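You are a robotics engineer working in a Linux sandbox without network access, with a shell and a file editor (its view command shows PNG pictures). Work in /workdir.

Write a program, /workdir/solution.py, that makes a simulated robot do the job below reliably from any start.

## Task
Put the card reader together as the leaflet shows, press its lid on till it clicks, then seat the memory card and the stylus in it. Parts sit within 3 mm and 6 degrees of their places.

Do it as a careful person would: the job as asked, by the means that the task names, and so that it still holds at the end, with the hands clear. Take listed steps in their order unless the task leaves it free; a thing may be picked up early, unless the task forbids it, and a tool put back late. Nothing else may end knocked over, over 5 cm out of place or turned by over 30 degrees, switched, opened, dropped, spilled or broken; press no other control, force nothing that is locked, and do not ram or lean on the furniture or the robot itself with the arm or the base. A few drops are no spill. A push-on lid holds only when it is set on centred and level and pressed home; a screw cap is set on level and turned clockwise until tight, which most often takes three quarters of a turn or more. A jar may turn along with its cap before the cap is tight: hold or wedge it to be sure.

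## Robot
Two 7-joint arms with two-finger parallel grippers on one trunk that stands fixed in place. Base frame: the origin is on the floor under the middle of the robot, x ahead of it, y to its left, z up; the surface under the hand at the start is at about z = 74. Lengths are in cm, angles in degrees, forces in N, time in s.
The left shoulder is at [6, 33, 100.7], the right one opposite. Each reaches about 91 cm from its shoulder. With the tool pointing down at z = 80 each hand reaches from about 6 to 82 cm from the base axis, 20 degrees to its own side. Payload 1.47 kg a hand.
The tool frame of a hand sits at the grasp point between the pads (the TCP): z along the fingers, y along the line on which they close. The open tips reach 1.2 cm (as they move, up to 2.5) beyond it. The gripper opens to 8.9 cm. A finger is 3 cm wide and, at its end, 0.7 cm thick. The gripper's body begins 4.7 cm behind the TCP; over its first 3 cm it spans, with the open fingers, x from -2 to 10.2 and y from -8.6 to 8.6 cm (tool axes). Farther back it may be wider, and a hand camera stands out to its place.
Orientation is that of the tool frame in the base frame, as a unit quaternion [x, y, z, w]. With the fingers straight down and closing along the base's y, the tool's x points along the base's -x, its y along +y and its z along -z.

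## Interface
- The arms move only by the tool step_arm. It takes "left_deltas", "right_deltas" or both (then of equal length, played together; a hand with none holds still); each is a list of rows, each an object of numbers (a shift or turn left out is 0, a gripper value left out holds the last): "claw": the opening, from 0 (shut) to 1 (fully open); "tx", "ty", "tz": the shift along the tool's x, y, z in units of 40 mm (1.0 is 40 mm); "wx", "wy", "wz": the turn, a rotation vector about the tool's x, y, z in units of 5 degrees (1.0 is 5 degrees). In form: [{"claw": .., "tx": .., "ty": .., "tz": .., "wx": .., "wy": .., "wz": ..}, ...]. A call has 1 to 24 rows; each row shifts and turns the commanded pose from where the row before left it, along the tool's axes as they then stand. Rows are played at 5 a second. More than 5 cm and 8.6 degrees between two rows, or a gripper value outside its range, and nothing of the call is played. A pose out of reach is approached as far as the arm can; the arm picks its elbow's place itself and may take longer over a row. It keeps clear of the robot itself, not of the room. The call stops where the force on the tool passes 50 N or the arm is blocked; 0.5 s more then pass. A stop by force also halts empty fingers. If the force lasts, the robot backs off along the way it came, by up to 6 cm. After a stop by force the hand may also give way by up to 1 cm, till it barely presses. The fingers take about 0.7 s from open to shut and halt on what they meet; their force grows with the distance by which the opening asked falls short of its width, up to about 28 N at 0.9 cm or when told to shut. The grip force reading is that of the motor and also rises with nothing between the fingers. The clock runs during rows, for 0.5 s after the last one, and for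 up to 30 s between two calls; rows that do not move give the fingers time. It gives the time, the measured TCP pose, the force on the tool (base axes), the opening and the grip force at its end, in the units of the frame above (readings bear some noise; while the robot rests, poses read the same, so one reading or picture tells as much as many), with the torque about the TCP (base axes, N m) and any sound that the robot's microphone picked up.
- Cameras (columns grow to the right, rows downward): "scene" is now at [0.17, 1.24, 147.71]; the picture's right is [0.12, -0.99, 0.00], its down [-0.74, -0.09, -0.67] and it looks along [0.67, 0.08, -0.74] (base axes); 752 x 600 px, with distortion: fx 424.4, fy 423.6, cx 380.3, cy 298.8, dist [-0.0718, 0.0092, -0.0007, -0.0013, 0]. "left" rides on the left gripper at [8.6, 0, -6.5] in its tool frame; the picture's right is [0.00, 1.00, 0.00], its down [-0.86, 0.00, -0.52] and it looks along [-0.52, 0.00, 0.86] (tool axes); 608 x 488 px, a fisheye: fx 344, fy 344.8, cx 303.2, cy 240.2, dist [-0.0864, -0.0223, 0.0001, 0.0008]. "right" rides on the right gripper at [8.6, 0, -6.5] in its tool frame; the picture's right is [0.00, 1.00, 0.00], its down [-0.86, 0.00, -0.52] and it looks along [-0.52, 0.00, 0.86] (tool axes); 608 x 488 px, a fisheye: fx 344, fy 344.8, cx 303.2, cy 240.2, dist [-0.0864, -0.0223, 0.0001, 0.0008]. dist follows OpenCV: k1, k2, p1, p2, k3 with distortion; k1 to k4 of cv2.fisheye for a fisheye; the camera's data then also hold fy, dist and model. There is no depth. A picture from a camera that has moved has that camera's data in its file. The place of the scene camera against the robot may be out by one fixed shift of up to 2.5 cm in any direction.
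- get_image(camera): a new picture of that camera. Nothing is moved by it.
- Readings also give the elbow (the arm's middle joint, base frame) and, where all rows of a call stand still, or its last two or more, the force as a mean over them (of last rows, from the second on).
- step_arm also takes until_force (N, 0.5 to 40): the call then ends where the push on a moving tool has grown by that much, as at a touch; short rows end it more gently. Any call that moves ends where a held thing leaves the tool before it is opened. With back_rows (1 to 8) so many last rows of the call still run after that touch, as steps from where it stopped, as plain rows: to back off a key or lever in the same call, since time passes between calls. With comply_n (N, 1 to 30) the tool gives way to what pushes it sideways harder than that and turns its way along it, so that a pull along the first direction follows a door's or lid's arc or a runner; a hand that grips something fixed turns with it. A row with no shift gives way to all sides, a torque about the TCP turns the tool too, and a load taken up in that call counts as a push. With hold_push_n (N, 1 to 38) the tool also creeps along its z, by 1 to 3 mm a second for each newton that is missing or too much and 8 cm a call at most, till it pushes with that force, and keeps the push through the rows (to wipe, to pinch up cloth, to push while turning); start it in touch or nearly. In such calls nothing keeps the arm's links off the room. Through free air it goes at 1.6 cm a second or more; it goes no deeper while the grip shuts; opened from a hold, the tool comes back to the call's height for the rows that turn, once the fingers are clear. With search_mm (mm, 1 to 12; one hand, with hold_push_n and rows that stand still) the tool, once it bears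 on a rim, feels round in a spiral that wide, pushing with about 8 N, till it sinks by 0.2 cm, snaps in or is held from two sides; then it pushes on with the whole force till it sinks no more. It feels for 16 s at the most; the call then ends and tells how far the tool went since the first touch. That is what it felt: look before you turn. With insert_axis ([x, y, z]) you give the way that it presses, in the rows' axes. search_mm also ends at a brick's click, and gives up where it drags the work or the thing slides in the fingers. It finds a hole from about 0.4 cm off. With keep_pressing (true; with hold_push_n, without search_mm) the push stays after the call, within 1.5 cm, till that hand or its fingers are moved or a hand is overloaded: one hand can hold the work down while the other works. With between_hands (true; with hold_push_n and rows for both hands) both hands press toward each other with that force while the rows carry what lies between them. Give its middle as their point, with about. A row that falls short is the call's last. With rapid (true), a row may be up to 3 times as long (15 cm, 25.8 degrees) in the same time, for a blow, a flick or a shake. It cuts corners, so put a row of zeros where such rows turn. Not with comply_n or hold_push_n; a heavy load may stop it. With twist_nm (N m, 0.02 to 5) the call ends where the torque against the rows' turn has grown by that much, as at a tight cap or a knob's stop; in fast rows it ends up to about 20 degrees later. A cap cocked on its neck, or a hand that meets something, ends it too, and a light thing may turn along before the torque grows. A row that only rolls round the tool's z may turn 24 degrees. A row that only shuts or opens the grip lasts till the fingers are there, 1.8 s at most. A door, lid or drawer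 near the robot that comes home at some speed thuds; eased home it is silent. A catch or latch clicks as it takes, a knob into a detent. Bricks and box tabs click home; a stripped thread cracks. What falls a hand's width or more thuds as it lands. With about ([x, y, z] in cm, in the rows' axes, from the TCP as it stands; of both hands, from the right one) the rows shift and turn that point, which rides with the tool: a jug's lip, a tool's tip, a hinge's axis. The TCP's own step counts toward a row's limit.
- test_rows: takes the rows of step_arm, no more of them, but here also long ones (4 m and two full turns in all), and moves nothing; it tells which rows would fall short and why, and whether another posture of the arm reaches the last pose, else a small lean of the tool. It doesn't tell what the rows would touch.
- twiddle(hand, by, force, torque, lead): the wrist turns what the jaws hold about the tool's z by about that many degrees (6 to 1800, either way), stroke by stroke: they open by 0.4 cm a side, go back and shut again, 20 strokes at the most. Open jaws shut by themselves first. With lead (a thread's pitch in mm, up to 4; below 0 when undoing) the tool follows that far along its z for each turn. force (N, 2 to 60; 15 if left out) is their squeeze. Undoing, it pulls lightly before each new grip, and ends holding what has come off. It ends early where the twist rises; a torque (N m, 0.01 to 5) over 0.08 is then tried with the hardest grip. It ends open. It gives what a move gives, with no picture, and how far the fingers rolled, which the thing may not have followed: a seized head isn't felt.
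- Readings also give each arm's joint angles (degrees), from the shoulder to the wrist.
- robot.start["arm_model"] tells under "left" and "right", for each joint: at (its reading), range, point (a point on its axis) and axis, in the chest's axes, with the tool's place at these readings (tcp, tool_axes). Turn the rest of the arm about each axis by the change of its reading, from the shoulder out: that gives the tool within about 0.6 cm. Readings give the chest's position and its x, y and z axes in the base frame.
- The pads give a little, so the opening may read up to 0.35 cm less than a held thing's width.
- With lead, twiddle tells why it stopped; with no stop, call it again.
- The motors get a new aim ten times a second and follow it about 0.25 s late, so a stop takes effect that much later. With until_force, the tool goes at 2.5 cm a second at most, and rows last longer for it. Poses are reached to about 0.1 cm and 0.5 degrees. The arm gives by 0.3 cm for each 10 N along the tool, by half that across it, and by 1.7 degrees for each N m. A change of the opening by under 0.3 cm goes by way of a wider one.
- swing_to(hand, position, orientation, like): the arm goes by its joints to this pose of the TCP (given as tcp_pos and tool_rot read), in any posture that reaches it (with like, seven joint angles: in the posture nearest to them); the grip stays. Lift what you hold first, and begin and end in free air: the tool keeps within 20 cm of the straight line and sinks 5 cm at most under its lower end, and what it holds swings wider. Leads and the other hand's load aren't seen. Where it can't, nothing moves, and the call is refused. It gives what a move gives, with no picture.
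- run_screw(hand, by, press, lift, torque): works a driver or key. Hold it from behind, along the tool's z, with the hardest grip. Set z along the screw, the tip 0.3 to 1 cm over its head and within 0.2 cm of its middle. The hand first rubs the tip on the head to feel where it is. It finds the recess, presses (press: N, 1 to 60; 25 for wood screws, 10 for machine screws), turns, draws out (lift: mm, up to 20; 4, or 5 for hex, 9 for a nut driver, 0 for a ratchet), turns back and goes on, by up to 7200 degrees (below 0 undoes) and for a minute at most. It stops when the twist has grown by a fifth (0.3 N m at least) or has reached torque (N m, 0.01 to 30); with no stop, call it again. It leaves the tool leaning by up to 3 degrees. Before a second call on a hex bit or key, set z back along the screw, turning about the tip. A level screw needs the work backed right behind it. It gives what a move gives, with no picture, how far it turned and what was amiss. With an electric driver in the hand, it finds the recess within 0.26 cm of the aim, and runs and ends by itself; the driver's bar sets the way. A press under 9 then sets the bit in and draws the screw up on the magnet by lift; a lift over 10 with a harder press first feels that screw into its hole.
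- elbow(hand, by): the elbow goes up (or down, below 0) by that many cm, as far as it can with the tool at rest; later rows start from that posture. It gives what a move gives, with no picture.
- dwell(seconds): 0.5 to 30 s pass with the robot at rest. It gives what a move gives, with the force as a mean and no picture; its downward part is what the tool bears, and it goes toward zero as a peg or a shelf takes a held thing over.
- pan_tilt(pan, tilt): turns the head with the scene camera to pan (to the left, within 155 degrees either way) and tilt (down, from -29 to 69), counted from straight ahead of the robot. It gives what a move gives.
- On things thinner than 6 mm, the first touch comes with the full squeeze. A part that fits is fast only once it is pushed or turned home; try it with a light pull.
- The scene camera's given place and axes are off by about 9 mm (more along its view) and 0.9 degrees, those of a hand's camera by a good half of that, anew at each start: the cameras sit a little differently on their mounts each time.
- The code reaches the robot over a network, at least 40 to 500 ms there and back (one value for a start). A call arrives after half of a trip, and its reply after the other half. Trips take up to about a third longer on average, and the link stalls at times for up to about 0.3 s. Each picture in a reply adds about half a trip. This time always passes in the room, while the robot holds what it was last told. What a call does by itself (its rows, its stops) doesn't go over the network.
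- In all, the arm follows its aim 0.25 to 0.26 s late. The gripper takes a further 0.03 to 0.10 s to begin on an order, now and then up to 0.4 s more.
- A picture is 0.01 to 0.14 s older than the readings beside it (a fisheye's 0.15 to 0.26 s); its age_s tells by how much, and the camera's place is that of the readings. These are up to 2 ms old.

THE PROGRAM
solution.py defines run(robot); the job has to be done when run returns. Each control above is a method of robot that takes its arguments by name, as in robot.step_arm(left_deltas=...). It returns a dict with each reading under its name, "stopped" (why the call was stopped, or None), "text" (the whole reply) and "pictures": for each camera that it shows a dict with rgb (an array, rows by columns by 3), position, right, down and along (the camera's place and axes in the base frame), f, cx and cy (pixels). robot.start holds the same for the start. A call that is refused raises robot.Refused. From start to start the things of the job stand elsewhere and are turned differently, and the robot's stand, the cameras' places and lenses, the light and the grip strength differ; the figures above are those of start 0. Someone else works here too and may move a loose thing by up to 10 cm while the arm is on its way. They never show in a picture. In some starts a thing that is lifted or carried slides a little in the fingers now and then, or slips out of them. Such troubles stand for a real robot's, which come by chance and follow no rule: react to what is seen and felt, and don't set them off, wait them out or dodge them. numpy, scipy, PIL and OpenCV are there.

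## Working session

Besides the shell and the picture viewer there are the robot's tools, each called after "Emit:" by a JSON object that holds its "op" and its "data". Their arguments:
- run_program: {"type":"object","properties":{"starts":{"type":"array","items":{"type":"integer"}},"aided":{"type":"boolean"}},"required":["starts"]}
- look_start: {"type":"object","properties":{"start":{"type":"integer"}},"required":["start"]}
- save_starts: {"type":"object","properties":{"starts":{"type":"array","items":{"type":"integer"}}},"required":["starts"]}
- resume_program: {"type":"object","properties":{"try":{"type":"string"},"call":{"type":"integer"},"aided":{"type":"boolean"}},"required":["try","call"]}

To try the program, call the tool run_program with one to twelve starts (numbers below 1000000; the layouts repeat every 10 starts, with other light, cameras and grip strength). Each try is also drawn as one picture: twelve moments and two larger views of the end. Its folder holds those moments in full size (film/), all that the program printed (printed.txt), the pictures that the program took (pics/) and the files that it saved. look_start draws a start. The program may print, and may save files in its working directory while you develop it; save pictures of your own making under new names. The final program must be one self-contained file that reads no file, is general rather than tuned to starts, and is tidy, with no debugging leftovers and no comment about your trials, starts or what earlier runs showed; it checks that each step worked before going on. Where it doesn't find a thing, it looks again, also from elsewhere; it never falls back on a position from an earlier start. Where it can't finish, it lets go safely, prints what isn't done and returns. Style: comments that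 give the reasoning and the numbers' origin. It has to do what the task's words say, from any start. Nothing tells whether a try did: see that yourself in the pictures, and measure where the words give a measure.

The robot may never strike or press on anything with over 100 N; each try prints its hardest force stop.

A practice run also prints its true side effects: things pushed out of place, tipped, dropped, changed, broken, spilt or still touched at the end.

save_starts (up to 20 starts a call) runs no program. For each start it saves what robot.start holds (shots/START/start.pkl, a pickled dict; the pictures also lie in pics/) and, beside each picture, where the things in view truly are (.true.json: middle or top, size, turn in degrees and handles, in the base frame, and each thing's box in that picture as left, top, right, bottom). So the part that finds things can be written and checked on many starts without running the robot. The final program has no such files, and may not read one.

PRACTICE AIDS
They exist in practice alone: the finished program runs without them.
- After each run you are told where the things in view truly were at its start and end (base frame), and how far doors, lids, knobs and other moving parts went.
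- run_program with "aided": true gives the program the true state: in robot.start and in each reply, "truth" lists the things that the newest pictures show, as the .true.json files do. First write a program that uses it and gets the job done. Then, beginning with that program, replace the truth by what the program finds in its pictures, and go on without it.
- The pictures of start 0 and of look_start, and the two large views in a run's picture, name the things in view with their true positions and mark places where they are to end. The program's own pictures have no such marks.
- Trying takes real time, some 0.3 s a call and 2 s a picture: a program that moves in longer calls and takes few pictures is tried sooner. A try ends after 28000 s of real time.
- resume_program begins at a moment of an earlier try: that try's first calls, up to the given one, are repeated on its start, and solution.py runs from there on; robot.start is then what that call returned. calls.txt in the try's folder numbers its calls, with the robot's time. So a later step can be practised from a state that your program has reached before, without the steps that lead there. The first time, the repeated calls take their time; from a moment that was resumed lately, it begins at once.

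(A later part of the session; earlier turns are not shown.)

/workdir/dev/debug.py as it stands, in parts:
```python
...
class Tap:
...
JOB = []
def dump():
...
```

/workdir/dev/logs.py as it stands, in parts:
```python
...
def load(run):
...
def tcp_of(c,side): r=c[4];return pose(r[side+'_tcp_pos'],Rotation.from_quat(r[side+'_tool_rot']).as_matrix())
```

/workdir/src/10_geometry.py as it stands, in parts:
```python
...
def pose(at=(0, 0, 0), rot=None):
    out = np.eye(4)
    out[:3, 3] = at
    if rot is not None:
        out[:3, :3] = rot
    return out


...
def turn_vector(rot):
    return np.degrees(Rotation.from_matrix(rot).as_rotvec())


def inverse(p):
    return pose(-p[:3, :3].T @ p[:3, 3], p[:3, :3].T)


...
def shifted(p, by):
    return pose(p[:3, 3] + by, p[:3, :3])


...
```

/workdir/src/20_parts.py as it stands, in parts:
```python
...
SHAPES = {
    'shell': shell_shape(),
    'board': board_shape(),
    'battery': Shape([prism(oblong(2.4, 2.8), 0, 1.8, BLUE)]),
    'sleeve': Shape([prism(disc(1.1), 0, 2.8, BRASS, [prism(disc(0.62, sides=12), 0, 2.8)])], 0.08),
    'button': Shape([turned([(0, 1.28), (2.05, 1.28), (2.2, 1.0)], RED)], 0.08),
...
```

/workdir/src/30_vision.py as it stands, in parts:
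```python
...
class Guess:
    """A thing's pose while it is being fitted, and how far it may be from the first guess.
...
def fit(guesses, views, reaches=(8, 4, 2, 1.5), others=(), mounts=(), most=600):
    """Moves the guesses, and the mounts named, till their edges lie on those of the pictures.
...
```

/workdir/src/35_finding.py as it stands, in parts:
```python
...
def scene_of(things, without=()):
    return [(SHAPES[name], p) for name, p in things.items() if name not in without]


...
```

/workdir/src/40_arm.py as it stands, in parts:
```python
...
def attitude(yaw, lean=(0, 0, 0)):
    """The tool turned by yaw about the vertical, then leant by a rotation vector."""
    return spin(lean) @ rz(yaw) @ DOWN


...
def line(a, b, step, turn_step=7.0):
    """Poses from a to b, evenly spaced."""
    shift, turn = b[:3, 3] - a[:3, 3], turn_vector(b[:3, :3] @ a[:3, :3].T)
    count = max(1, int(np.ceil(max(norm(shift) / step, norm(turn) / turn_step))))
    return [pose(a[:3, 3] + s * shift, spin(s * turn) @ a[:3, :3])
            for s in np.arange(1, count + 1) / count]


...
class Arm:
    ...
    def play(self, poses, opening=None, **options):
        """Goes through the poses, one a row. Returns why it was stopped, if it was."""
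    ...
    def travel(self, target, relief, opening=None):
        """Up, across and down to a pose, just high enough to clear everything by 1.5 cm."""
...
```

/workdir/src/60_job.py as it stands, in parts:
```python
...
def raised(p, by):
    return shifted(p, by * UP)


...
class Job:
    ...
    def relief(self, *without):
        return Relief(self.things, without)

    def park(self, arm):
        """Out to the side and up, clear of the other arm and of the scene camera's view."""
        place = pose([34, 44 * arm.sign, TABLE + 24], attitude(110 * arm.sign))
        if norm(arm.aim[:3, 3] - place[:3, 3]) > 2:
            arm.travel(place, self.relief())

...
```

```bash
cd /workdir; cat dev/x1.py dev/debug.py dev/logs.py dev/tools.py dev/t5.py dev/t8.py dev/t9.py dev/build.sh; ls runs runs/006_start7 | head -50
```

```text
def xinsert(job, name):
    host, at, entry = SEATS[name]
    goal = job.things[host] @ pose(at)
    t0 = time.time()
    move = plan(name, job.things[name], [goal], job.free_spot([name]), job.arms, job.relief(name), on_own_side)
    note(name, 'plan', move.arm.side, move.final, round(move.cost, 1), 'w', move.width, 'pick', pstr(move.pick), 'drop', pstr(move.drop), round(time.time() - t0, 1))
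    arm = move.arm
    held = job.pick(name, move)
    note(' held', round(held.agreement, 2), 'open', arm.opening, dstr(inverse(move.drop) @ move.goal, arm.load[1]))
    if not move.final:
        job.set_down(name, move); note(' set down', pstr(job.things[name])); return xinsert(job, name)
    relief = job.relief(name)
    arm.travel(raised(move.goal @ inverse(arm.load[1]), 4.2 if name in ('lid', 'stylus') else 3.2), relief)
    job.watch(job.other(arm), goal[:3, 3] + UP * entry)
    for k in range(4):
        held, h, seat = job.sight(name, arm, (8, 4, 2, 1.5) if k == 0 else (3, 2, 1.5))
        note(' sight', job.robot.n, dstr(seat, held.pose), 'agr %.2f %.2f' % (held.agreement, h.agreement), 'sd', np.sqrt(np.diag(held.spread))[:3] * 10)
        off = (inverse(seat) @ held.pose)[:3, 3]
        if k and norm(off[:2]) < 0.03 or k == 3: break
        target = raised(seat, entry + 0.25) @ inverse(held.pose) @ arm.tcp
        arm.aim = shifted(arm.aim, 0.7 * (arm.tcp[:3, 3] - arm.aim[:3, 3]) * (k > 0))
        arm.play(line(arm.aim, raised(target, 0.5), 0.5) + line(raised(target, 0.5), target, 0.15) + [target])
        note('   landed', (arm.tcp[:3, 3] - target[:3, 3]) * 10)
    z0 = arm.tcp[2, 3] - off[2]; xy = arm.tcp[:2, 3].copy()
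    st = arm.move(raised(arm.aim, -off[2] - 0.4), 0.1, until_force=3)
    note(' down', bool(st), 'left mm %.1f' % (10 * (arm.tcp[2, 3] - z0)), 'drift', (arm.tcp[:2, 3] - xy) * 10, 'F', arm.force)
    held, h, seat = job.sight(name, arm, (3, 2, 1.5)); note(' sight', job.robot.n, dstr(seat, held.pose), 'agr %.2f %.2f' % (held.agreement, h.agreement))
    if arm.tcp[2, 3] - z0 > 0.25 and name != 'lid':
        arm.play([arm.aim] * 3, hold_push_n=6, search_mm=2.0)
        note(' search', arm.reply['text'][:330].replace('\n', '|'))
        note(' left mm %.1f' % (10 * (arm.tcp[2, 3] - z0)), 'drift', (arm.tcp[:2, 3] - xy) * 10)
    else:
        for f in ((6, 12, 25) if name == 'lid' else (5,)):
            arm.play([arm.aim] * 8, hold_push_n=f)
            note(' push', f, 'left mm %.1f' % (10 * (arm.tcp[2, 3] - z0)), arm.force, {k: v for k, v in arm.reply.items() if 'sound' in k or 'hear' in k})
    held, h, seat = job.sight(name, arm, (3, 2, 1.5)); note(' sight', job.robot.n, dstr(seat, held.pose), 'agr %.2f %.2f' % (held.agreement, h.agreement))
    job.release(arm, move.width)
    job.things[name] = held.pose
    job.seated.append(name)
    arm.look(); job.other(arm).look()

def run(robot):
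    job = Job(Tap(robot)); JOB.append(job)
    try:
        job.survey()
        note(job.robot.test_rows(left_deltas=[dict(tx=-20, wz=3)])['text'])
        note({k: pstr(p) for k, p in job.things.items()})
        spot = job.free_spot(['shell'])
        move = plan('shell', job.things['shell'], [pose(spot, rz(a)) for a in (0, 180)], spot, job.arms, job.relief('shell'))
        note('shell', move.arm.side, move.cost, pstr(move.pick), pstr(move.goal))
        held = job.pick('shell', move); note(' held', held.agreement, move.arm.opening)
        job.set_down('shell', move); note(' set', pstr(job.things['shell']))
        job.seated.append('shell')
        for name in SEATS:
            xinsert(job, name)
    except Exception:
        note(traceback.format_exc()[-900:])
    dump()


# ======================= development only =======================
import pickle, traceback
np.set_printoptions(precision=2, suppress=True, linewidth=170)
LOG = []
def note(*a):
    print(*a); LOG.append(('note', ' '.join(str(x) for x in a)))
def pstr(p): return '%s y%.1f t%.1f' % (p[:3, 3], heading(p[:3, 0]), angle_between(p[:3, 2], UP))
def dstr(a, b):
    d = inverse(a) @ b
    return 'mm%s deg%s' % (np.round(10 * d[:3, 3], 1), np.round(turn_vector(d[:3, :3]), 1))
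class Tap:
    def __init__(s, robot): s.r = robot; s.start = robot.start; s.Refused = robot.Refused; s.n = 0; s.truth = {}
    def __getattr__(s, k):
        f = getattr(s.r, k)
        def call(**kw):
            r = f(**kw); s.n += 1
            for t in r.get('truth') or []: s.truth[t['name']] = t
            LOG.append(('call', s.n, k, {a: (b if not a.endswith('deltas') else len(b)) for a, b in kw.items()}, {a: b for a, b in r.items() if a not in ('pictures', 'truth')}))
            return r
        return call
_look = Arm.look
def look(s):
    v = _look(s); v.n = s.robot.n; v.side = s.side
    LOG.append(('view', v, {k: p.copy() for k, p in JOB[0].things.items()}, s.load))
    return v
Arm.look = look
JOB = []
def dump():
    out = []
    for e in LOG:
        if e[0] == 'view':
            v = e[1]
            pic = dict(rgb=cv2.imencode('.png', v.rgb)[1], given=v.given, tool=v.tool, error=v.mount.error, focal=v.focal, middle=v.middle, dist=v.dist, n=v.n, side=v.side,
                       hand=[(float(np.abs(s.corners[:, 1]).max()), p) for s, p in v.hand[::2]])
            out.append(('view', pic, e[2], e[3]))
        else: out.append(e)
    pickle.dump(out, open('log.pkl', 'wb'))
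from tools import *
def load(run):
    L=pickle.load(open(f'/workdir/runs/{run}/log.pkl','rb'));V={};C={}
    for e in L:
        if e[0]=='view':
            d=e[1];g=d['given']
            v=View(dict(rgb=cv2.imdecode(d['rgb'],1),right=g[:3,0],down=g[:3,1],along=g[:3,2],position=g[:3,3],f=d['focal'][0],fy=d['focal'][1],cx=d['middle'][0],cy=d['middle'][1],dist=d['dist'],model='fisheye'),Mount(d['error']))
            v.tool=d['tool'];v.side=d['side'];v.n=d['n'];v.things=e[2];v.load=e[3];v.hand=[]
            for y,p in d['hand']:
                o=round(2*(y-1.42),2);v.hand+=[(finger_shape(o),p),(knuckle_shape(o),p)]
            V[d['n']]=v
        elif e[0]=='call': C[e[1]]=e
    return V,C
def raw(v): return np.ascontiguousarray(v.rgb[::-1,::-1,::-1])
def tcp_of(c,side): r=c[4];return pose(r[side+'_tcp_pos'],Rotation.from_quat(r[side+'_tool_rot']).as_matrix())
import sys,glob,pickle,json
sys.path.insert(0,'/workdir/dev')
for f in sorted(glob.glob('/workdir/src/*.py')): exec(compile(open(f).read(),f,'exec'))
from vis import pic,sheet,gam
np.set_printoptions(precision=3,suppress=True,linewidth=160)
def overlay(view,items,t,half,n=520,g=.8,others=(),asp=.75,color=True):
    """zoom on t with the outlines of (shape,pose) items"""
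    c=view.project(np.array(t,float)); d=norm(np.array(t)-view.camera[:3,3]); hp=half/d*view.focal[0]
    s=n/2/hp; M=np.array([[-s,0,n/2+s*c[0]],[0,-s,n*asp/2+s*c[1]]])
    if not view.fisheye: M=np.array([[s,0,n/2-s*c[0]],[0,s,n*asp/2-s*c[1]]])
    im=gam(cv2.warpAffine(np.ascontiguousarray(view.rgb[...,::-1]),M,(n,int(n*asp)),flags=cv2.INTER_CUBIC),g).copy()
    for k,(sh,p) in enumerate(items):
        o=Outline(view,sh,p,others=list(others)+[x for j,x in enumerate(items) if j!=k],most=5000)
        off,w=o.match(p,2)
        for uv,a,b in zip(view.project(apply(p,o.points)),off,w):
            q=M@np.r_[uv,1]
            cv2.circle(im,(int(q[0]*16),int(q[1]*16)),14,(0,255,255) if (b>.3 and abs(a)<.7) else (255,0,255),-1,cv2.LINE_AA,4)
    return im
def ortho(view,p,z,w,h,s=80,g=.8,c=(0,0),grid=1.):
    u,v=np.meshgrid((np.arange(int(w*s))+.5)/s-w/2+c[0],c[1]+h/2-(np.arange(int(h*s))+.5)/s)
    m=view.project(apply(p,np.stack([u,v,0*u+z],-1))).astype(np.float32)
    im=gam(cv2.remap(view.rgb,m[...,0],m[...,1],cv2.INTER_CUBIC)[...,::-1],g).copy()
    for x in np.arange(-20,20,grid):
        for y in np.arange(-20,20,grid):
            cv2.drawMarker(im,(int((x-c[0]+w/2)*s),int((h/2-y+c[1])*s)),(0,255,255) if abs(x)+abs(y)>1e-6 else (0,0,255),cv2.MARKER_CROSS,5)
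    return im
def merr(m): return np.r_[m.error[:3,3],turn_vector(m.error[:3,:3])]
def pstr(p): return '%s yaw %.2f tilt %.2f'%(p[:3,3],heading(p[:3,0]),angle_between(p[:3,2],UP))
def refine(build,P,free,items,reach=2,iters=4,prior=.1):
    """items: list of (views,pose). Fits the dims in dict P (keys free), poses fixed."""
    P=dict(P);P0=dict(P)
    def edges(sh): return np.concatenate([q.edges for s in sh.solids for q in [s]+s.cuts])
    for it in range(iters):
        sh=build(**P);E0=edges(sh)
        dE=[(edges(build(**{**P,k:P[k]+1e-3}))-E0)/1e-3 for k in free]
        H=np.eye(len(free))/prior**2;b=np.array([P0[k]-P[k] for k in free])/prior**2
        for views,p in items:
            for v in views:
                o=Outline(v,sh,p,most=5000);off,w=o.match(p,reach);w=w/(1+(off/(.35*reach))**2)
                e=sh.edge[o.index];s=sh.share[o.index][:,None];uv=v.project(apply(p,o.points))
                J=np.stack([((v.project(apply(p,o.points+1e-3*(d[e,0]*(1-s)+d[e,1]*s)))-uv)*o.across).sum(1)/1e-3 for d in dE],1)
                H+=J.T@(J*w[:,None]);b+=J.T@(w*off)
        for k,x in zip(free,np.linalg.solve(H,b)): P[k]=float(P[k]+x)
    return P
def show(P): print(', '.join('%s=%.3f'%kv for kv in P.items()))
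def pair(v): return v
FLAT=[3,3,.001,.01,.01,20]; FREE=[3,3,3,20,20,20]
def nominal(s,c):
    d=pickle.load(open(f'/workdir/shots/{s}/start.pkl','rb'))
    v=View(d['pictures'][c],Mount()); T=pose(d[c+'_tcp_pos'],Rotation.from_quat(d[c+'_tool_rot']).as_matrix())
    return pose((inverse(T)@v.given)[:3,3],ry(-31.05)@rz(90))
def _box(x0,x1,y0,y1,z0,z1): return prism(rect(x0,x1,min(y0,y1),max(y0,y1)),z0,z1,(.1,.1,.1))
def fing0(w):
    t=2.46-5.5+np.sqrt(5.5**2-(w/2-.9)**2);h=w/2;out=[]
    for s in(-1,1):
        out+=[_box(-1.52,1.52,s*(h+.16),s*(h+.74),t-3.55,t),prism(oblong(3.72,2.96,.2),0,.14,(.1,.1,.1),place=pose([0,s*(h+(.02 if s>0 else .16)),t-1.82],np.array([[0,1,0],[0,0,1],[1,0,0.]]))),_box(-.75,.75,s*(h+.74),s*(h+1.42),t-3.5,t-.96)]
    return Shape(out)
def calib0(pics,ws,N):
    m=Mount();V=[View(p,m) for p in pics]
    # dark silhouette search for a first shift
    G=[Guess(fing0(w),v.given@inverse(N),[.001]*3+[.001]*3) for v,w in zip(V,ws)]
    for reach in (40,30,20,12,8,4,2,2):
        m0=m.error.copy()
        for v,g in zip(V,G): fit([g],[v],(reach,),mounts=[m])
    print('calib',merr(m),[round(g.agreement,2) for g in G]);return m
NAMES={'reader shell':'shell','circuit board':'board','battery pack':'battery','brass sleeve':'sleeve','red button':'button','light pipe':'pipe','memory card':'card','reader stylus tool':'stylus','reader lid':'lid','leaflet':'leaflet'}
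def truth_of(L):
    T={}
    for r in L.values():
        for t in r.get('truth') or []: T[NAMES.get(t['name'],t['name'])]=t
    return T
def survey_views(s,run='005'):
    M=pickle.load(open('/workdir/dev/mounts005.pkl','rb'))
    L=pickle.load(open(f'/workdir/runs/{run}_start{s}/log.pkl','rb'));V=[]
    for c in('left','right'):
        m=Mount();m.error=M[s,c];N=inverse(nominal(s,c))
        for i in range(4):
            v=View(pic(L[c+str(i)]),m);T=v.given@N;v.hand=[(finger_shape(8.88),T),(knuckle_shape(8.88),T)];V.append(v)
    return V,View(pic(L['scene']),Mount()),truth_of(L)
from tools import *
for s in map(int,sys.argv[1].split(',')):
    V,S,T=survey_views(s);t0=time.time()
    things={'leaflet':find_leaflet(S)}
    g=Guess(SHAPES['leaflet'],things['leaflet'],FLAT);fit([g],V,(25,12,6,3));things['leaflet']=g.pose
    t=T['leaflet'];print('==',s,'leaflet',(g.pose@[0,9.55,0,1])[:2]-t['centre'][:2],round(heading(g.pose[:3,0])-t['yaw'],1),round(g.agreement,2),round(time.time()-t0,1))
    for n in HOLDERS+('lid','battery','board','button','pipe','card','sleeve','shell','stylus'):
        t0=time.time();g=find(n,V,things)
        if g is None: print(n,'NONE',round(time.time()-t0,1));continue
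        things[n]=g.pose
        if n in T:
            t=T[n];print('%-8s'%n,g.centre-t['centre'],'yaw %.0f/%.0f tilt %.0f/%.0f'%(heading(g.pose[:3,0]),t['yaw'],angle_between(g.pose[:3,2],UP),t['tilt']),'agr %.2f'%g.agreement,'%.1fs'%(time.time()-t0))
        else: print('%-8s'%n,g.pose[:2,3],'agr %.2f'%g.agreement,end='; ' if n!='cradle' else '\n')
    pickle.dump(things,open(f'dev/things{s}.pkl','wb'))
from tools import *
class A: 
    def __init__(s,side): s.side=side;s.sign=1 if side=='left' else -1;s.shoulder=np.array([6,33*s.sign,100.7])
arms=[A('left'),A('right')]
for s in map(int,sys.argv[1].split(',')):
    job=Job.__new__(Job);job.things=T=pickle.load(open(f'dev/things{s}.pkl','rb'))
    for n in T:
        if T[n][2,3]<74: T[n][2,3]=74
    spot=job.free_spot(['shell']);print('==',s,spot)
    T['shell0']=T['shell'];p0=T.pop('shell0');T['shell']=pose(spot)
    for n,(host,at,e) in SEATS.items():
        t0=time.time();goal=T[host]@pose(at);p=T[n]
        for k in range(4):
            m=plan(n,p,[goal],job.free_spot([n]),arms,Relief(T,[n]),on_own_side)
            if m is None: print(n,'NO PLAN');break
            G=inverse(m.goal)@m.drop
            print(n,m.arm.side,m.final,'%.1f'%m.cost,m.width,'tip',apply(G,[0,0,tip_depth(m.width)]),'tilt %.0f %.0f'%(angle_between(m.pick[:3,2],-UP),angle_between(m.drop[:3,2],-UP)),'yaw %.0f'%yaw_and_lean(m.drop)[0],'%.1fs'%(time.time()-t0))
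            p=m.goal
            if m.final: break
        T[n]=goal
from logs import *
V,C=load('006_start7')
print(len(V),sorted(V))
for n in range(262,270): print(n,C[n][2],C[n][3],C[n][4]['text'][-260:].replace('\n','|') if C[n][2]=='step_arm' else '')
print(C[150][4]['text'][-420:]); print(C[189][4]['text'][-420:]);print(C[305][4]['text'][-420:]);print(set(k for c in C.values() for k in c[4]))
ims=[]
for n in (70,105,145,184,223,260,268,300):
    own,side=V[n],V[n+1];name,ih=own.load
    it=[(SHAPES[name],own.tool@ih)]+[(SHAPES[k],own.things[k]) for k in ('shell',)+(('board',) if n>72 else ())+(('lid',) if n>280 else ())]
    c=apply(*it[0][::-1][:1],[0,0,0])
    ims+=[overlay(own,it,c,4.5,480),overlay(side,it,c,4.5,480)]
sheet(ims,4,'v/a.png')
#!/bin/bash
cd /workdir; cat src/*.py "$@" > solution.py; python -c "import solution" && rm -rf __pycache__
runs:
002_start0
003_start7
004_start6
005_start0
005_start1
005_start2
005_start3
005_start4
005_start5
005_start6
005_start7
005_start8
005_start9
006_start7

runs/006_start7:
calls.txt
film
film.png
log.pkl
pics
printed.txt
solution.py
```

```bash
cd /workdir; cut -c1-220 runs/006_start7/printed.txt | head -120; head -5 runs/006_start7/calls.txt
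```

```text
left hand would fall short: row 1 (row 1: the arm is stretched; short by 18.9 cm and 4.0 degrees; no clear posture reaches the last pose from here)
{'leaflet': '[86.  -1.5 74. ] y-86.0 t0.0', 'stand': '[ 72.56 -24.85  73.83] y90.2 t0.0', 'rack': '[ 64.09 -18.37  74.05] y89.9 t0.0', 'cradle': '[62.65 15.1  73.98] y89.7 t0.0', 'card holder': '[ 72.03 -13.33  73.93] y8
shell left 3.9540868357612515 [ 44.77 -11.73  76.75] y78.1 t180.0 [46.  0. 74.] y0.0 t0.0
 held 0.4818140938818857 5.06
 set [46.16  0.12 73.83] y0.0 t0.0
board plan left True 4.4 w 0.78 pick [71.75  5.03 77.66] y-145.6 t165.0 drop [44.06  1.32 78.23] y0.0 t165.0 0.6
 held 0.68 open 0.8 mm[-0.6  0.  -0.7] deg[-0.  -0.2 -0. ]
 sight 65 mm[ 1.5  2.  33. ] deg[-0.   0.1 -0.1] agr 0.71 0.68 sd [0.22 0.09 0.22]
   landed [-0.67 -1.06  1.55]
 sight 68 mm[-0.9 -1.2 10.3] deg[0.1 0.1 0.2] agr 0.74 0.60 sd [0.22 0.09 0.22]
   landed [-0.17 -0.55  0.37]
 sight 71 mm[-0.1 -0.2  8.8] deg[-0.2 -0.1  0.1] agr 0.69 0.62 sd [0.21 0.09 0.22]
 down True left mm -0.3 drift [0.9 0.9] F [-0.9  0.   0.3]
 sight 74 mm[ 0.1 -0.2 -0.1] deg[-0.4 -0.3  0.1] agr 0.72 0.69
 push 5 left mm -0.3 [-0.6 -0.8  5.5] {}
 sight 77 mm[ 0.2 -0.  -0.1] deg[-0.3 -0.3  0.1] agr 0.70 0.70
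battery plan left True 4.5 w 2.4 pick [58.42  6.66 77.62] y30.2 t180.0 drop [49.15 -0.68 77.86] y89.7 t179.5 3.8
 held 0.57 open 2.42 mm[0.2 2.2 0.7] deg[ 0.9 -0.   0.1]
 sight 100 mm[-1.  -2.9 30.5] deg[-0.  -0.4 -0. ] agr 0.43 0.71 sd [0.31 0.66 0.82]
   landed [-0.49  0.83 -1.92]
 sight 103 mm[ 1.2 -1.   9.6] deg[ 0.2 -0.4  0.4] agr 0.42 0.64 sd [0.32 0.83 0.92]
   landed [ 0.67  0.28 -1.28]
 sight 106 mm[-0.7 -0.3 10.2] deg[ 0.1 -0.4 -0.2] agr 0.46 0.61 sd [0.3  0.79 0.89]
   landed [-0.38 -0.29  0.55]
 sight 109 mm[ 0.9  0.4 12.1] deg[ 0.1 -0.3 -0.2] agr 0.45 0.61 sd [0.29 0.8  0.9 ]
 down True left mm 1.9 drift [-0.3  0.7] F [-0.1 -0.2  0. ]
 sight 112 mm[ 0.5 -0.7  2.4] deg[-0.4 -0.3 -0.2] agr 0.45 0.58
 push 5 left mm 1.9 [-1.3  0.6  4.6] {}
 sight 115 mm[ 0.  -0.2  2.6] deg[-0.6 -0.2 -0.4] agr 0.44 0.57
sleeve plan right True 5.1 w 1.1 pick [66.74 -4.89 78.26] y21.2 t180.0 drop [49.04  2.4  78.42] y-90.7 t179.6 1.9
 held 0.73 open 1.02 mm[ 1.   0.  -0.4] deg[ -1.8  -0.3 165. ]
 sight 137 mm[ 2.  -0.6 30.8] deg[-1.1  1.2 -0. ] agr 0.74 0.60 sd [0.15 0.6  0.64]
   landed [ 1.76  1.58 -0.95]
 sight 140 mm[ 0.2 -1.8  6.9] deg[-0.7  0.1  0. ] agr 0.57 0.67 sd [0.18 0.78 0.79]
   landed [ 0.8  -0.64 -0.59]
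 sight 143 mm[-0.4 -1.2  7.6] deg[-0.7  0.2 -0. ] agr 0.66 0.68 sd [0.16 0.69 0.68]
   landed [-0.62  0.95  0.27]
 sight 146 mm[0.3 0.2 8.7] deg[-0.5 -0.   0. ] agr 0.72 0.68 sd [0.16 0.7  0.71]
 down True left mm 5.2 drift [ 0.9 -0.8] F [-0.7  0.2  0. ]
 sight 149 mm[ 0.3 -0.6  5.5] deg[-0.3 -0.4 -0. ] agr 0.60 0.71
 search time_s: 316.6|left_tcp_pos: [48.88, 12.2, 84.58]|left_tool_rot: [0.68, 0.681, -0.194, 0.193]|left_wrist_force: [-0.2, -0.6, -0.7]|left_mean force: [-0.02, 0.06, -0.06]|left_ft_torque: [0.0, -0.01, -0.03]|left_gri
 left mm 1.0 drift [ 0.5 -0.1]
 sight 152 mm[-0.8 -0.   1.1] deg[-0.2  0.4  0. ] agr 0.54 0.68
button plan left True 4.2 w 1.28 pick [72.95 11.45 77.47] y-147.8 t165.0 drop [43.38 -0.9  78.6 ] y62.2 t164.7 1.8
 held 0.03 open 1.27 mm[-1.9 -0.  -0.7] deg[  0.1  -0.4 -30. ]
 sight 176 mm[-0.1 -1.  30.9] deg[-0.7  0.8  0. ] agr 0.38 0.79 sd [0.34 1.95 0.7 ]
   landed [ 0.05 -1.37 -3.16]
 sight 179 mm[1.4 0.5 4.7] deg[ 0.  -0.2  0. ] agr 0.35 0.72 sd [0.32 1.17 0.56]
   landed [ 0.21 -0.68 -0.96]
 sight 182 mm[1.  1.  7.3] deg[-0.1  0.2  0. ] agr 0.34 0.70 sd [0.25 0.76 0.42]
   landed [-0.7   0.27 -0.85]
 sight 185 mm[-0.  -1.1  7.6] deg[-0.2  0.6 -0. ] agr 0.39 0.73 sd [0.28 0.84 0.43]
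 down True left mm 5.1 drift [-0.1 -0.1] F [0.5 0.3 0.2]
 sight 188 mm[-0.2 -0.9  4.8] deg[-0.1  0.4  0. ] agr 0.29 0.65
 search time_s: 395.0|left_tcp_pos: [43.81, -1.13, 78.35]|left_tool_rot: [0.685, 0.716, -0.088, 0.098]|left_wrist_force: [-0.5, 0.5, 0.1]|left_mean force: [-0.62, 0.28, 5.41]|left_ft_torque: [0.01, 0.0, 0.03]|left_grip_w
 left mm -0.3 drift [ 4.  -0.1]
 sight 191 mm[-2.9  2.5 -0.8] deg[ 1.  -0.9 -0. ] agr 0.33 0.18
pipe plan left True 6.1 w 0.98 pick [59.03 -5.88 78.18] y-128.0 t165.0 drop [46.12 -0.66 78.9 ] y-161.5 t165.1 2.9
 held 0.65 open 0.98 mm[ 1.5 -0.2 -0.4] deg[  1.5  -3.1 -60. ]
 sight 215 mm[-1.9  0.4 33.6] deg[ 0.8 -0.2 -0. ] agr 0.61 0.73 sd [0.18 0.74 0.61]
   landed [ 0.89 -0.07 -0.31]
 sight 218 mm[-0.1 -1.   8.9] deg[-0.6  0.3 -0. ] agr 0.56 0.60 sd [0.22 0.88 0.66]
   landed [0.01 0.31 1.2 ]
 sight 221 mm[0.1 0.5 9.9] deg[ 0.1 -0.   0. ] agr 0.57 0.57 sd [0.2  0.82 0.65]
   landed [-0.15 -0.57 -1.18]
 sight 224 mm[-0.6 -1.4  8.5] deg[-0.3  0.2  0. ] agr 0.53 0.50 sd [0.22 0.91 0.7 ]
 down True left mm 1.2 drift [ 0.2 -0.4] F [-0.1  0.2  0.1]
 sight 227 mm[-0.6 -0.8  1.2] deg[-0.8  0.4 -0. ] agr 0.42 0.54
 push 5 left mm 1.4 [-1.1  0.6  5.6] {}
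 sight 230 mm[-0.4 -0.5  0.7] deg[-1.3  0.5  0. ] agr 0.42 0.53
lid plan right True 3.3 w 5.6 pick [51.1  16.6  77.19] y-71.6 t180.0 drop [46.59 -0.28 77.44] y3.5 t179.7 0.6
 held 0.65 open 5.61 mm[0.4 0.1 2.6] deg[0.1 0.3 0.1]
 sight 252 mm[-0.1  2.1 38.7] deg[ 0.   0.6 -0.1] agr 0.72 0.39 sd [0.14 0.07 0.12]
   landed [-3.24  1.22 -1.95]
 sight 255 mm[-3.5  1.1  9.8] deg[-0.   0.8  0.9] agr 0.78 0.38 sd [0.12 0.06 0.11]
   landed [-1.    1.72 -1.16]
 sight 258 mm[-1.1  1.7 11. ] deg[-0.   0.5 -0.4] agr 0.79 0.45 sd [0.12 0.06 0.11]
   landed [-0.54 -0.29 -0.08]
 sight 261 mm[-0.7 -0.2 11.5] deg[-0.1  0.5 -0.4] agr 0.79 0.37 sd [0.12 0.06 0.11]
 down True left mm 8.5 drift [0.6 0.4] F [0.8 0.1 0.5]
 sight 264 mm[-0.2  0.   8.6] deg[-0.   0.4 -0.1] agr 0.79 0.48
 push 6 left mm 8.1 [ 0.3 -0.6  6.7] {}
 push 12 left mm 7.3 [-0.8 -1.3 11.1] {}
 push 25 left mm -5.1 [-1.7 -1.  19.5] {}
 sight 269 mm[ 1.6  2.4 -5.5] deg[-0.3  0.6 -0.3] agr 0.08 0.56
card plan right True 4.4 w 0.21 pick [ 72.14 -13.52  78.91] y-89.0 t175.3 drop [44.94  1.31 79.08] y2.0 t179.2 1.2
 held 0.49 open 0.19 mm[-0.2 -0.1  0. ] deg[ 0.  -0.  -0.1]
 sight 292 mm[ 0.5 -0.1 26.3] deg[ 0.2  0.6 -0.2] agr 0.67 0.26 sd [0.48 0.32 1.2 ]
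   landed [ 0.92 -1.53 -0.49]
 sight 295 mm[ 0.5 -0.7 19.5] deg[ 0.2  0.2 -0.8] agr 0.53 0.29 sd [0.49 0.25 2.86]
   landed [-0.34  0.4   0.36]
 sight 298 mm[-1.6  0.3 23.3] deg[-0.   1.7 -0.7] agr 0.78 0.23 sd [0.54 0.3  1.27]
   landed [0.13 0.05 1.44]
 sight 301 mm[-0.3  0.4 22.3] deg[ 0.3  0.2 -0.3] agr 0.72 0.26 sd [0.6  0.31 1.01]
 down True left mm 22.4 drift [-0.2  0. ] F [0.2 0.4 1.6]
 sight 304 mm[-0.2  0.4 22.4] deg[ 0.4 -0.2 -0.3] agr 0.61 0.25
 search time_s: 607.7|left_tcp_pos: [44.62, 11.88, 85.73]|left_tool_rot: [0.683, 0.677, -0.192, 0.195]|left_wrist_force: [-0.1, 1.0, 0.2]|left_mean force: [0.01, -0.06, -0.08]|left_ft_torque: [-0.03, -0.04, -0.01]|left_g
 left mm 21.6 drift [ 0.1 -0.6]
 sight 307 mm[ 0.3  0.3 21. ] deg[0.7 0.2 0.3] agr 0.79 0.23
Traceback (most recent call last):
  File "solution.py", line 1403, in run
    xinsert(job, name)
    ~~~~~~~^^^^^^^^^^^
  File "solution.py", line 1353, in xinsert
    move = plan(name, job.things[name], [goal], job.free_spot([name]), job.arms, job.relief(name), on_own_side)
                      ~~~~~~~~~~^^^^^^
KeyError: 'stylus'

1 4.3 s step_arm
2 8.7 s step_arm
3 9.1 s get_image
4 17.1 s step_arm
5 18.3 s step_arm
```

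View /workdir/v/a.png

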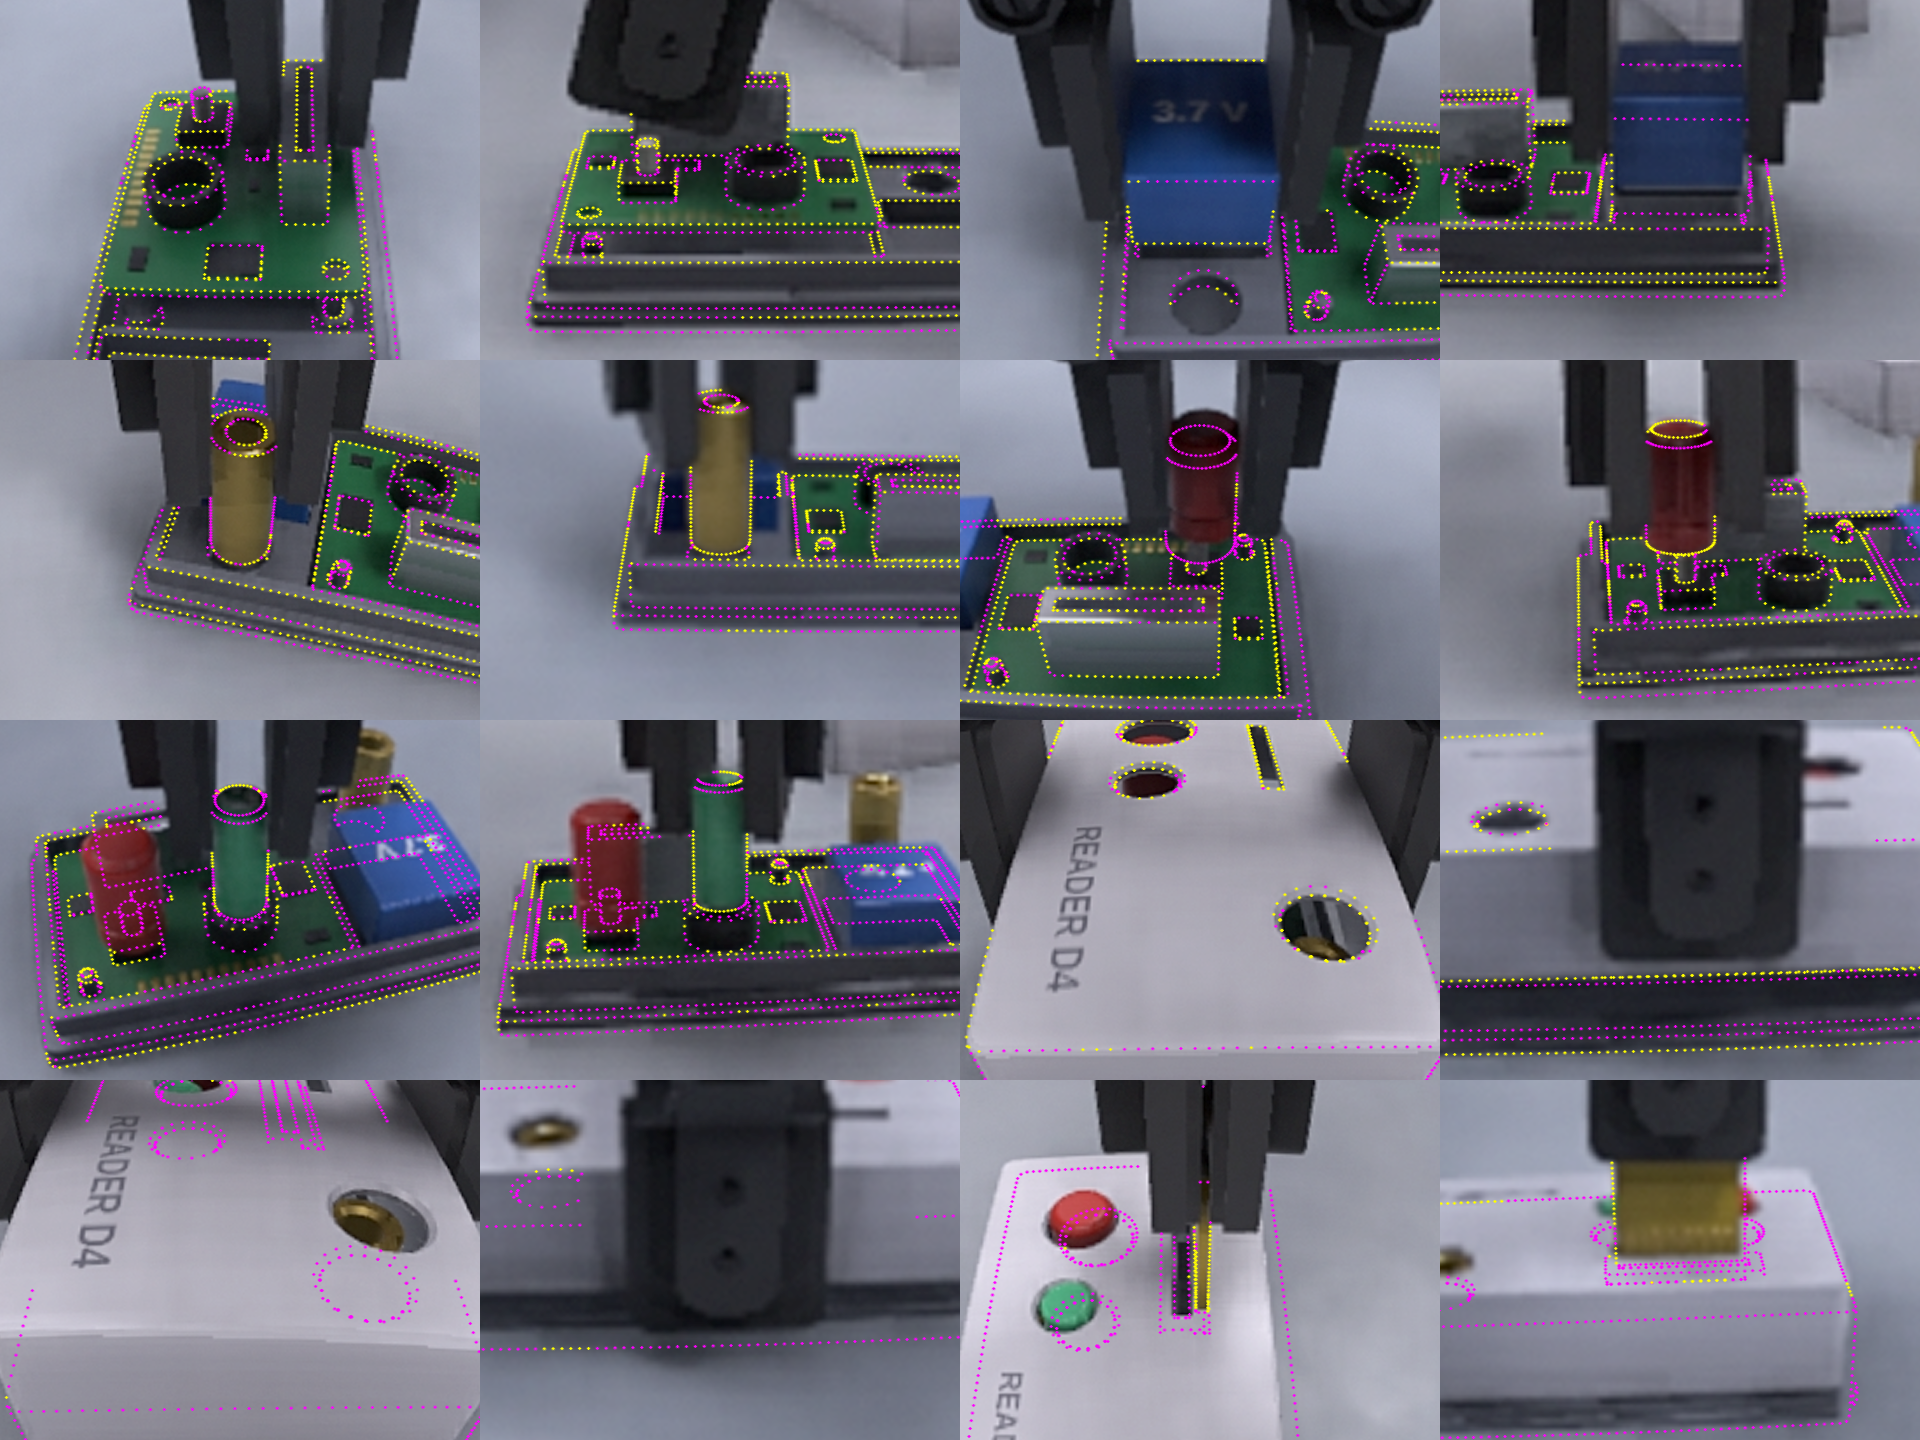

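```bash
cd /workdir; cat > dev/t10.py <<'E'
from logs import *
V,C=load('006_start7')
# host seen by own camera only, resting at a fixed height: is it steady from view to view?
for grp in ([64,67,70,73],[99,102,105,108,111],[136,139,142,145,148],[175,178,181,184,187],[214,217,220,223,226]):
    ref=V[grp[2]]
    for n in grp:
        v=V[n];name,ih=v.load
        hs=['shell']+(['board'] if n>80 else [])
        G=[Guess(SHAPES[h],ref.things[h],[.5,.5,.001,.01,.01,5]) for h in hs]
        oth=scene_of(ref.things,hs+[name])+[(SHAPES[name],v.tool@ih)]
        fit(G,[v],(6,3,2,1.5),oth)
        tcp=tcp_of(C[n-1],v.side)
        print(n,name,' '.join('%s %.2f'%(np.round(10*(g.pose[:3,3]-ref.things[h][:3,3]),2),g.agreement) for g,h in zip(G,hs)),'tool-tcp',np.round(10*(inverse(tcp)@v.tool)[:3,3],2),np.round(turn_vector((inverse(tcp)@v.tool)[:3,:3]),2))
print(C[66][4]['text'])
print(C[67][4])
E
python dev/t10.py
```

```text
64 board [-0.52  0.16  0.  ] 0.63 tool-tcp [ 1.46 -0.61 -0.77] [-0.   -0.17  0.09]
67 board [-0.01  0.03  0.  ] 0.55 tool-tcp [ 1.6  -0.3  -0.67] [-0.01 -0.16  0.08]
70 board [-0.18  0.19  0.  ] 0.60 tool-tcp [ 1.47 -0.69 -0.81] [-0.   -0.14  0.07]
73 board [0.99 0.78 0.  ] 0.66 tool-tcp [ 1.69 -0.61 -0.38] [-0.06 -0.21  0.07]
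99 battery [-0.14 -0.22 -0.  ] 0.62 [-0.25  0.1   0.  ] 0.82 tool-tcp [ 0.87  0.5  -0.39] [ 0.06 -0.16  0.01]
102 battery [ 0.02  0.03 -0.  ] 0.58 [-0.11  0.37 -0.  ] 0.78 tool-tcp [ 1.09  0.38 -0.26] [ 0.06 -0.14  0.02]
105 battery [-0.25  0.01 -0.  ] 0.53 [-0.41  0.23 -0.  ] 0.75 tool-tcp [ 1.11  0.41 -0.26] [ 0.07 -0.14  0.03]
108 battery [-0.11 -0.29  0.  ] 0.54 [-0.26  0.07  0.  ] 0.76 tool-tcp [ 0.79  0.43 -0.39] [ 0.07 -0.16  0.02]
111 battery [-0.79 -0.03  0.  ] 0.47 [-0.85  0.15  0.  ] 0.83 tool-tcp [ 0.63  0.27 -0.24] [ 0.09 -0.12  0.05]
136 sleeve [ 0.03 -0.36  0.  ] 0.58 [ 0.06 -0.32 -0.  ] 0.82 tool-tcp [ 0.49 -0.18 -0.27] [ 0.07 -0.08  0.01]
139 sleeve [0.02 0.02 0.  ] 0.72 [ 0.02 -0.1  -0.  ] 0.85 tool-tcp [ 0.27 -0.32 -0.37] [ 0.11 -0.08  0.09]
142 sleeve [0.14 0.04 0.  ] 0.67 [ 0.17 -0.01 -0.  ] 0.83 tool-tcp [ 0.53 -0.14 -0.07] [-0.02 -0.06 -0.01]
145 sleeve [ 0.03 -0.19  0.  ] 0.72 [ 0.02 -0.31 -0.  ] 0.85 tool-tcp [ 0.06 -0.31 -0.52] [ 0.12 -0.04 -0.  ]
148 sleeve [0.05 0.2  0.  ] 0.74 [-0.    0.01 -0.  ] 0.85 tool-tcp [ 0.61 -0.17 -0.32] [ 0.06 -0.15 -0.01]
175 button [ 0.22 -0.2  -0.  ] 0.54 [ 0.05 -0.19  0.  ] 0.79 tool-tcp [ 0.53  0.7  -0.29] [ 0.17 -0.06  0.03]
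178 button [ 0.18 -0.01 -0.  ] 0.49 [-0.01 -0.01 -0.  ] 0.83 tool-tcp [ 0.98  0.12 -0.19] [ 0.13 -0.08 -0.01]
181 button [ 0.14  0.32 -0.  ] 0.48 [ 0.04  0.31 -0.  ] 0.76 tool-tcp [ 0.89  0.39 -0.12] [ 0.16 -0.1   0.01]
184 button [ 0.25  0.1  -0.  ] 0.49 [-0.06  0.18 -0.  ] 0.82 tool-tcp [ 1.    0.17 -0.54] [ 0.16 -0.09  0.03]
187 button [-0.08  0.29 -0.  ] 0.43 [-0.11  0.41 -0.  ] 0.71 tool-tcp [1.25 0.38 0.08] [ 0.15 -0.1   0.03]
214 pipe [-0.03 -0.11  0.  ] 0.53 [-0.11 -0.35 -0.  ] 0.73 tool-tcp [ 0.51 -1.01 -0.25] [-0.   -0.14 -0.04]
217 pipe [-0.22  0.05  0.  ] 0.42 [-0.1  -0.04 -0.  ] 0.50 tool-tcp [ 0.35 -0.93 -0.29] [-0.09 -0.12  0.05]
220 pipe [0.05 0.09 0.  ] 0.43 [ 0.18 -0.01 -0.  ] 0.53 tool-tcp [ 0.06 -1.13 -0.02] [-0.02 -0.11  0.06]
223 pipe [-0.09 -0.28  0.  ] 0.40 [ 0.02 -0.48  0.  ] 0.48 tool-tcp [ 0.43 -1.12 -0.22] [-0.02 -0.13  0.06]
226 pipe [ 0.05 -1.4   0.  ] 0.36 [-0.03 -1.57 -0.  ] 0.54 tool-tcp [ 0.23 -0.69 -0.17] [-0.02 -0.12  0.08]
time_s: 158.8
left_tcp_pos: [43.83, 1.11, 79.27]
left_tool_rot: [0.991, 0.0, -0.133, -0.003]
left_wrist_force: [-0.3, 1.0, -0.6]
left_ft_torque: [0.01, -0.03, -0.02]
left_grip_width: 0.8
left_finger_force: 20.3
left_joint angles: [-1.2, 35.4, 42.5, 108.8, -16.5, 57.6, 48.7]
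left_elbow: [26.39, 29.99, 122.41]
right_tcp_pos: [44.97, -10.4, 84.89]
right_tool_rot: [-0.679, 0.68, 0.193, 0.197]
right_wrist_force: [-0.2, -0.6, -0.4]
right_ft_torque: [0.02, 0.01, 0.0]
right_grip_width: 8.88
right_finger_force: 0.0
right_joint angles: [8.3, 3.3, 12.4, 139.1, 52.7, 37.4, 67.9]
right_elbow: [12.64, -30.82, 129.95]
left joints allow a turn about the tool's z of: [250.0, -140.0]
chest position: [-0.01, -0.01, 100.69]
chest axes: [[1.0, 0.0, 0.0], [0.0, 1.0, 0.0], [0.0, 0.0, 1.0]]
head pan, tilt: [6.5, 52.8]
{'stopped': None, 'text': 'taken', 'taken': ''}
```

```bash
cd /workdir; cat > dev/x2.py <<'E'
def run(robot):
    job = Job(Tap(robot)); JOB.append(job)
    arm = job.arms[0]
    job.park(job.arms[1])
    t = pose([46, 0, 92], attitude(180))
    arm.travel(t, job.relief())
    def e(): return np.r_[10 * (arm.tcp[:3, 3] - arm.aim[:3, 3]), turn_vector(arm.tcp[:3, :3] @ arm.aim[:3, :3].T)]
    out = []
    def go(tag, poses, **o):
        p0 = arm.tcp[:3, 3].copy(); a0 = arm.aim[:3, 3].copy(); arm.play(poses, **o)
        out.append('%s cmd %s got %s err %s t %.1f' % (tag, 10 * (arm.aim[:3, 3] - a0), 10 * (arm.tcp[:3, 3] - p0), e(), arm.reply['time_s']))
    for k in range(3): go('still', [arm.aim])
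    go('still5', [arm.aim] * 5)
    for d in ([.02, 0, 0],) * 4 + ([-.02, 0, 0],) * 5 + ([0, .02, 0],) * 4 + ([0, -.02, 0],) * 5 + ([0, 0, -.1],) * 6 + ([0, 0, .1],) * 3:
        go('step', [shifted(arm.aim, d)])
    for k in range(2):
        go('up', line(arm.aim, raised(arm.aim, 2), .5))
        go('down', line(arm.aim, raised(arm.aim, -2), .5))
        go('still', [arm.aim])
    for k in range(3):
        go('downuf', line(arm.aim, raised(arm.aim, -.4), .1), until_force=3)
    print('\n'.join(out)); dump()
E
dev/build.sh dev/debug.py dev/x2.py
```

```text
(no output)
```

Emit:
{"op": "run_program", "data": {"starts": [7]}}

```text
start 7: the program ran to its end; ended at 60 s after 43 calls; force stops 0; side effects: none; picture: runs/007_start7/film.png
truly, at the start (base frame, cm): reader shell middle [44.7, -11.9, 74.6], turned 78.0 degrees; circuit board middle [70.4, 5.5, 74.8], turned -146.0 degrees; battery pack middle [58.3, 6.6, 74.9], turned 120.0 degrees; brass sleeve middle [67.4, -4.6, 75.4], turned 93.0 degrees; red button middle [72.7, 11.3, 75.1], turned 18.0 degrees; light pipe middle [58.7, -6.4, 75.2], turned 32.0 degrees; memory card middle [72.0, -13.5, 76.0], turned -90.0 degrees; reader stylus tool middle [85.6, -24.5, 75.0], turned 28.0 degrees; reader lid middle [50.9, 16.5, 75.2], turned -72.0 degrees
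truly, at the end (base frame, cm): reader shell middle [44.7, -11.9, 74.6], turned 78.0 degrees; circuit board middle [70.4, 5.5, 74.8], turned -146.0 degrees; battery pack middle [58.3, 6.6, 74.9], turned 120.0 degrees; red button middle [72.7, 11.3, 75.1], turned 18.0 degrees; light pipe middle [58.7, -6.4, 75.2], turned 32.0 degrees; memory card middle [72.0, -13.5, 76.0], turned -90.0 degrees; reader stylus tool middle [85.6, -24.5, 75.0], turned 28.0 degrees; reader lid middle [50.9, 16.5, 75.2], turned -72.0 degrees
.2 0. ] got [-0.2  0.1  1.4] err [-0.2  -0.6   1.8   0.   -0.   -0.11] t 26.9
step cmd [0.  0.2 0. ] got [ 0.1  0.4 -0.5] err [-0.1  -0.4   1.3   0.   -0.   -0.11] t 28.1
step cmd [0.  0.2 0. ] got [-0.1 -0.2 -0.6] err [-0.2  -0.8   0.7   0.   -0.   -0.11] t 29.1
step cmd [0.  0.2 0. ] got [-0.1  1.1  1.2] err [-0.3   0.1   1.9   0.   -0.   -0.11] t 30.2
step cmd [ 0.  -0.2  0. ] got [ 0.   0.1 -1.3] err [-0.3   0.4   0.6   0.   -0.   -0.11] t 31.2
step cmd [ 0.  -0.2  0. ] got [ 0.1 -1.2  0.2] err [-0.2  -0.6   0.8   0.   -0.   -0.11] t 32.3
step cmd [ 0.  -0.2  0. ] got [0.1 0.1 0. ] err [-0.1  -0.3   0.8   0.   -0.   -0.11] t 33.4
step cmd [ 0.  -0.2  0. ] got [0. 0. 0.] err [-0.1  -0.1   0.8   0.   -0.   -0.11] t 34.5
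step cmd [ 0.  -0.2  0. ] got [-1.2 -0.3 -0.2] err [-1.3  -0.2   0.6   0.   -0.   -0.11] t 35.5
step cmd [ 0.  0. -1.] got [ 1.1  0.3 -0.9] err [-0.2   0.1   0.7   0.   -0.   -0.11] t 36.6
step cmd [ 0.  0. -1.] got [ 0.   0.1 -1. ] err [-0.2   0.2   0.7   0.   -0.   -0.11] t 37.6
step cmd [ 0.  0. -1.] got [-1.  -0.5 -1.4] err [-1.2  -0.3   0.3   0.   -0.   -0.11] t 38.7
step cmd [ 0.  0. -1.] got [ 1.2  0.3 -0.9] err [ 0.    0.    0.4   0.   -0.   -0.11] t 39.7
step cmd [ 0.  0. -1.] got [-0.1 -0.1 -0.9] err [-0.1  -0.1   0.5   0.   -0.   -0.11] t 40.8
step cmd [ 0.  0. -1.] got [0.  0.  0.1] err [-0.1  -0.1   1.6   0.   -0.   -0.11] t 41.9
step cmd [0. 0. 1.] got [-0.2  0.   0.9] err [-0.3  -0.1   1.5   0.   -0.   -0.11] t 42.9
step cmd [0. 0. 1.] got [ 0.1 -0.1  1.2] err [-0.2  -0.2   1.7   0.   -0.   -0.11] t 43.9
step cmd [0. 0. 1.] got [ 0.1 -0.1  1. ] err [-0.1  -0.3   1.7   0.   -0.   -0.11] t 45.0
up cmd [ 0.  0. 20.] got [ 1.1 -0.8 20. ] err [ 1.   -1.1   1.7   0.   -0.   -0.11] t 46.6
down cmd [  0.   0. -20.] got [ -0.7   0.7 -19.8] err [ 0.3  -0.4   1.9   0.   -0.   -0.11] t 48.3
still cmd [0. 0. 0.] got [-0.2  0.2 -0.4] err [ 0.1  -0.2   1.5   0.   -0.   -0.11] t 49.3
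up cmd [ 0.  0. 20.] got [ 0.2  0.2 21.7] err [ 0.3   0.    3.2   0.   -0.   -0.11] t 51.0
down cmd [  0.   0. -20.] got [ -0.2   0.6 -20.5] err [ 0.1   0.6   2.7   0.    0.11 -0.11] t 52.7
still cmd [0. 0. 0.] got [-0.1  0.1 -0.2] err [ 0.    0.7   2.5   0.   -0.   -0.11] t 53.8
downuf cmd [ 0.  0. -4.] got [-0.6 -1.4 -5. ] err [-0.6  -0.7   1.5   0.   -0.   -0.11] t 55.7
downuf cmd [ 0.  0. -4.] got [-0.3  0.9 -4. ] err [-0.9   0.2   1.5   0.    0.11 -0.11] t 57.6
downuf cmd [ 0.  0. -4.] got [ 0.7 -0.5 -4.5] err [-0.2  -0.3   1.    0.   -0.   -0.11] t 59.5
```

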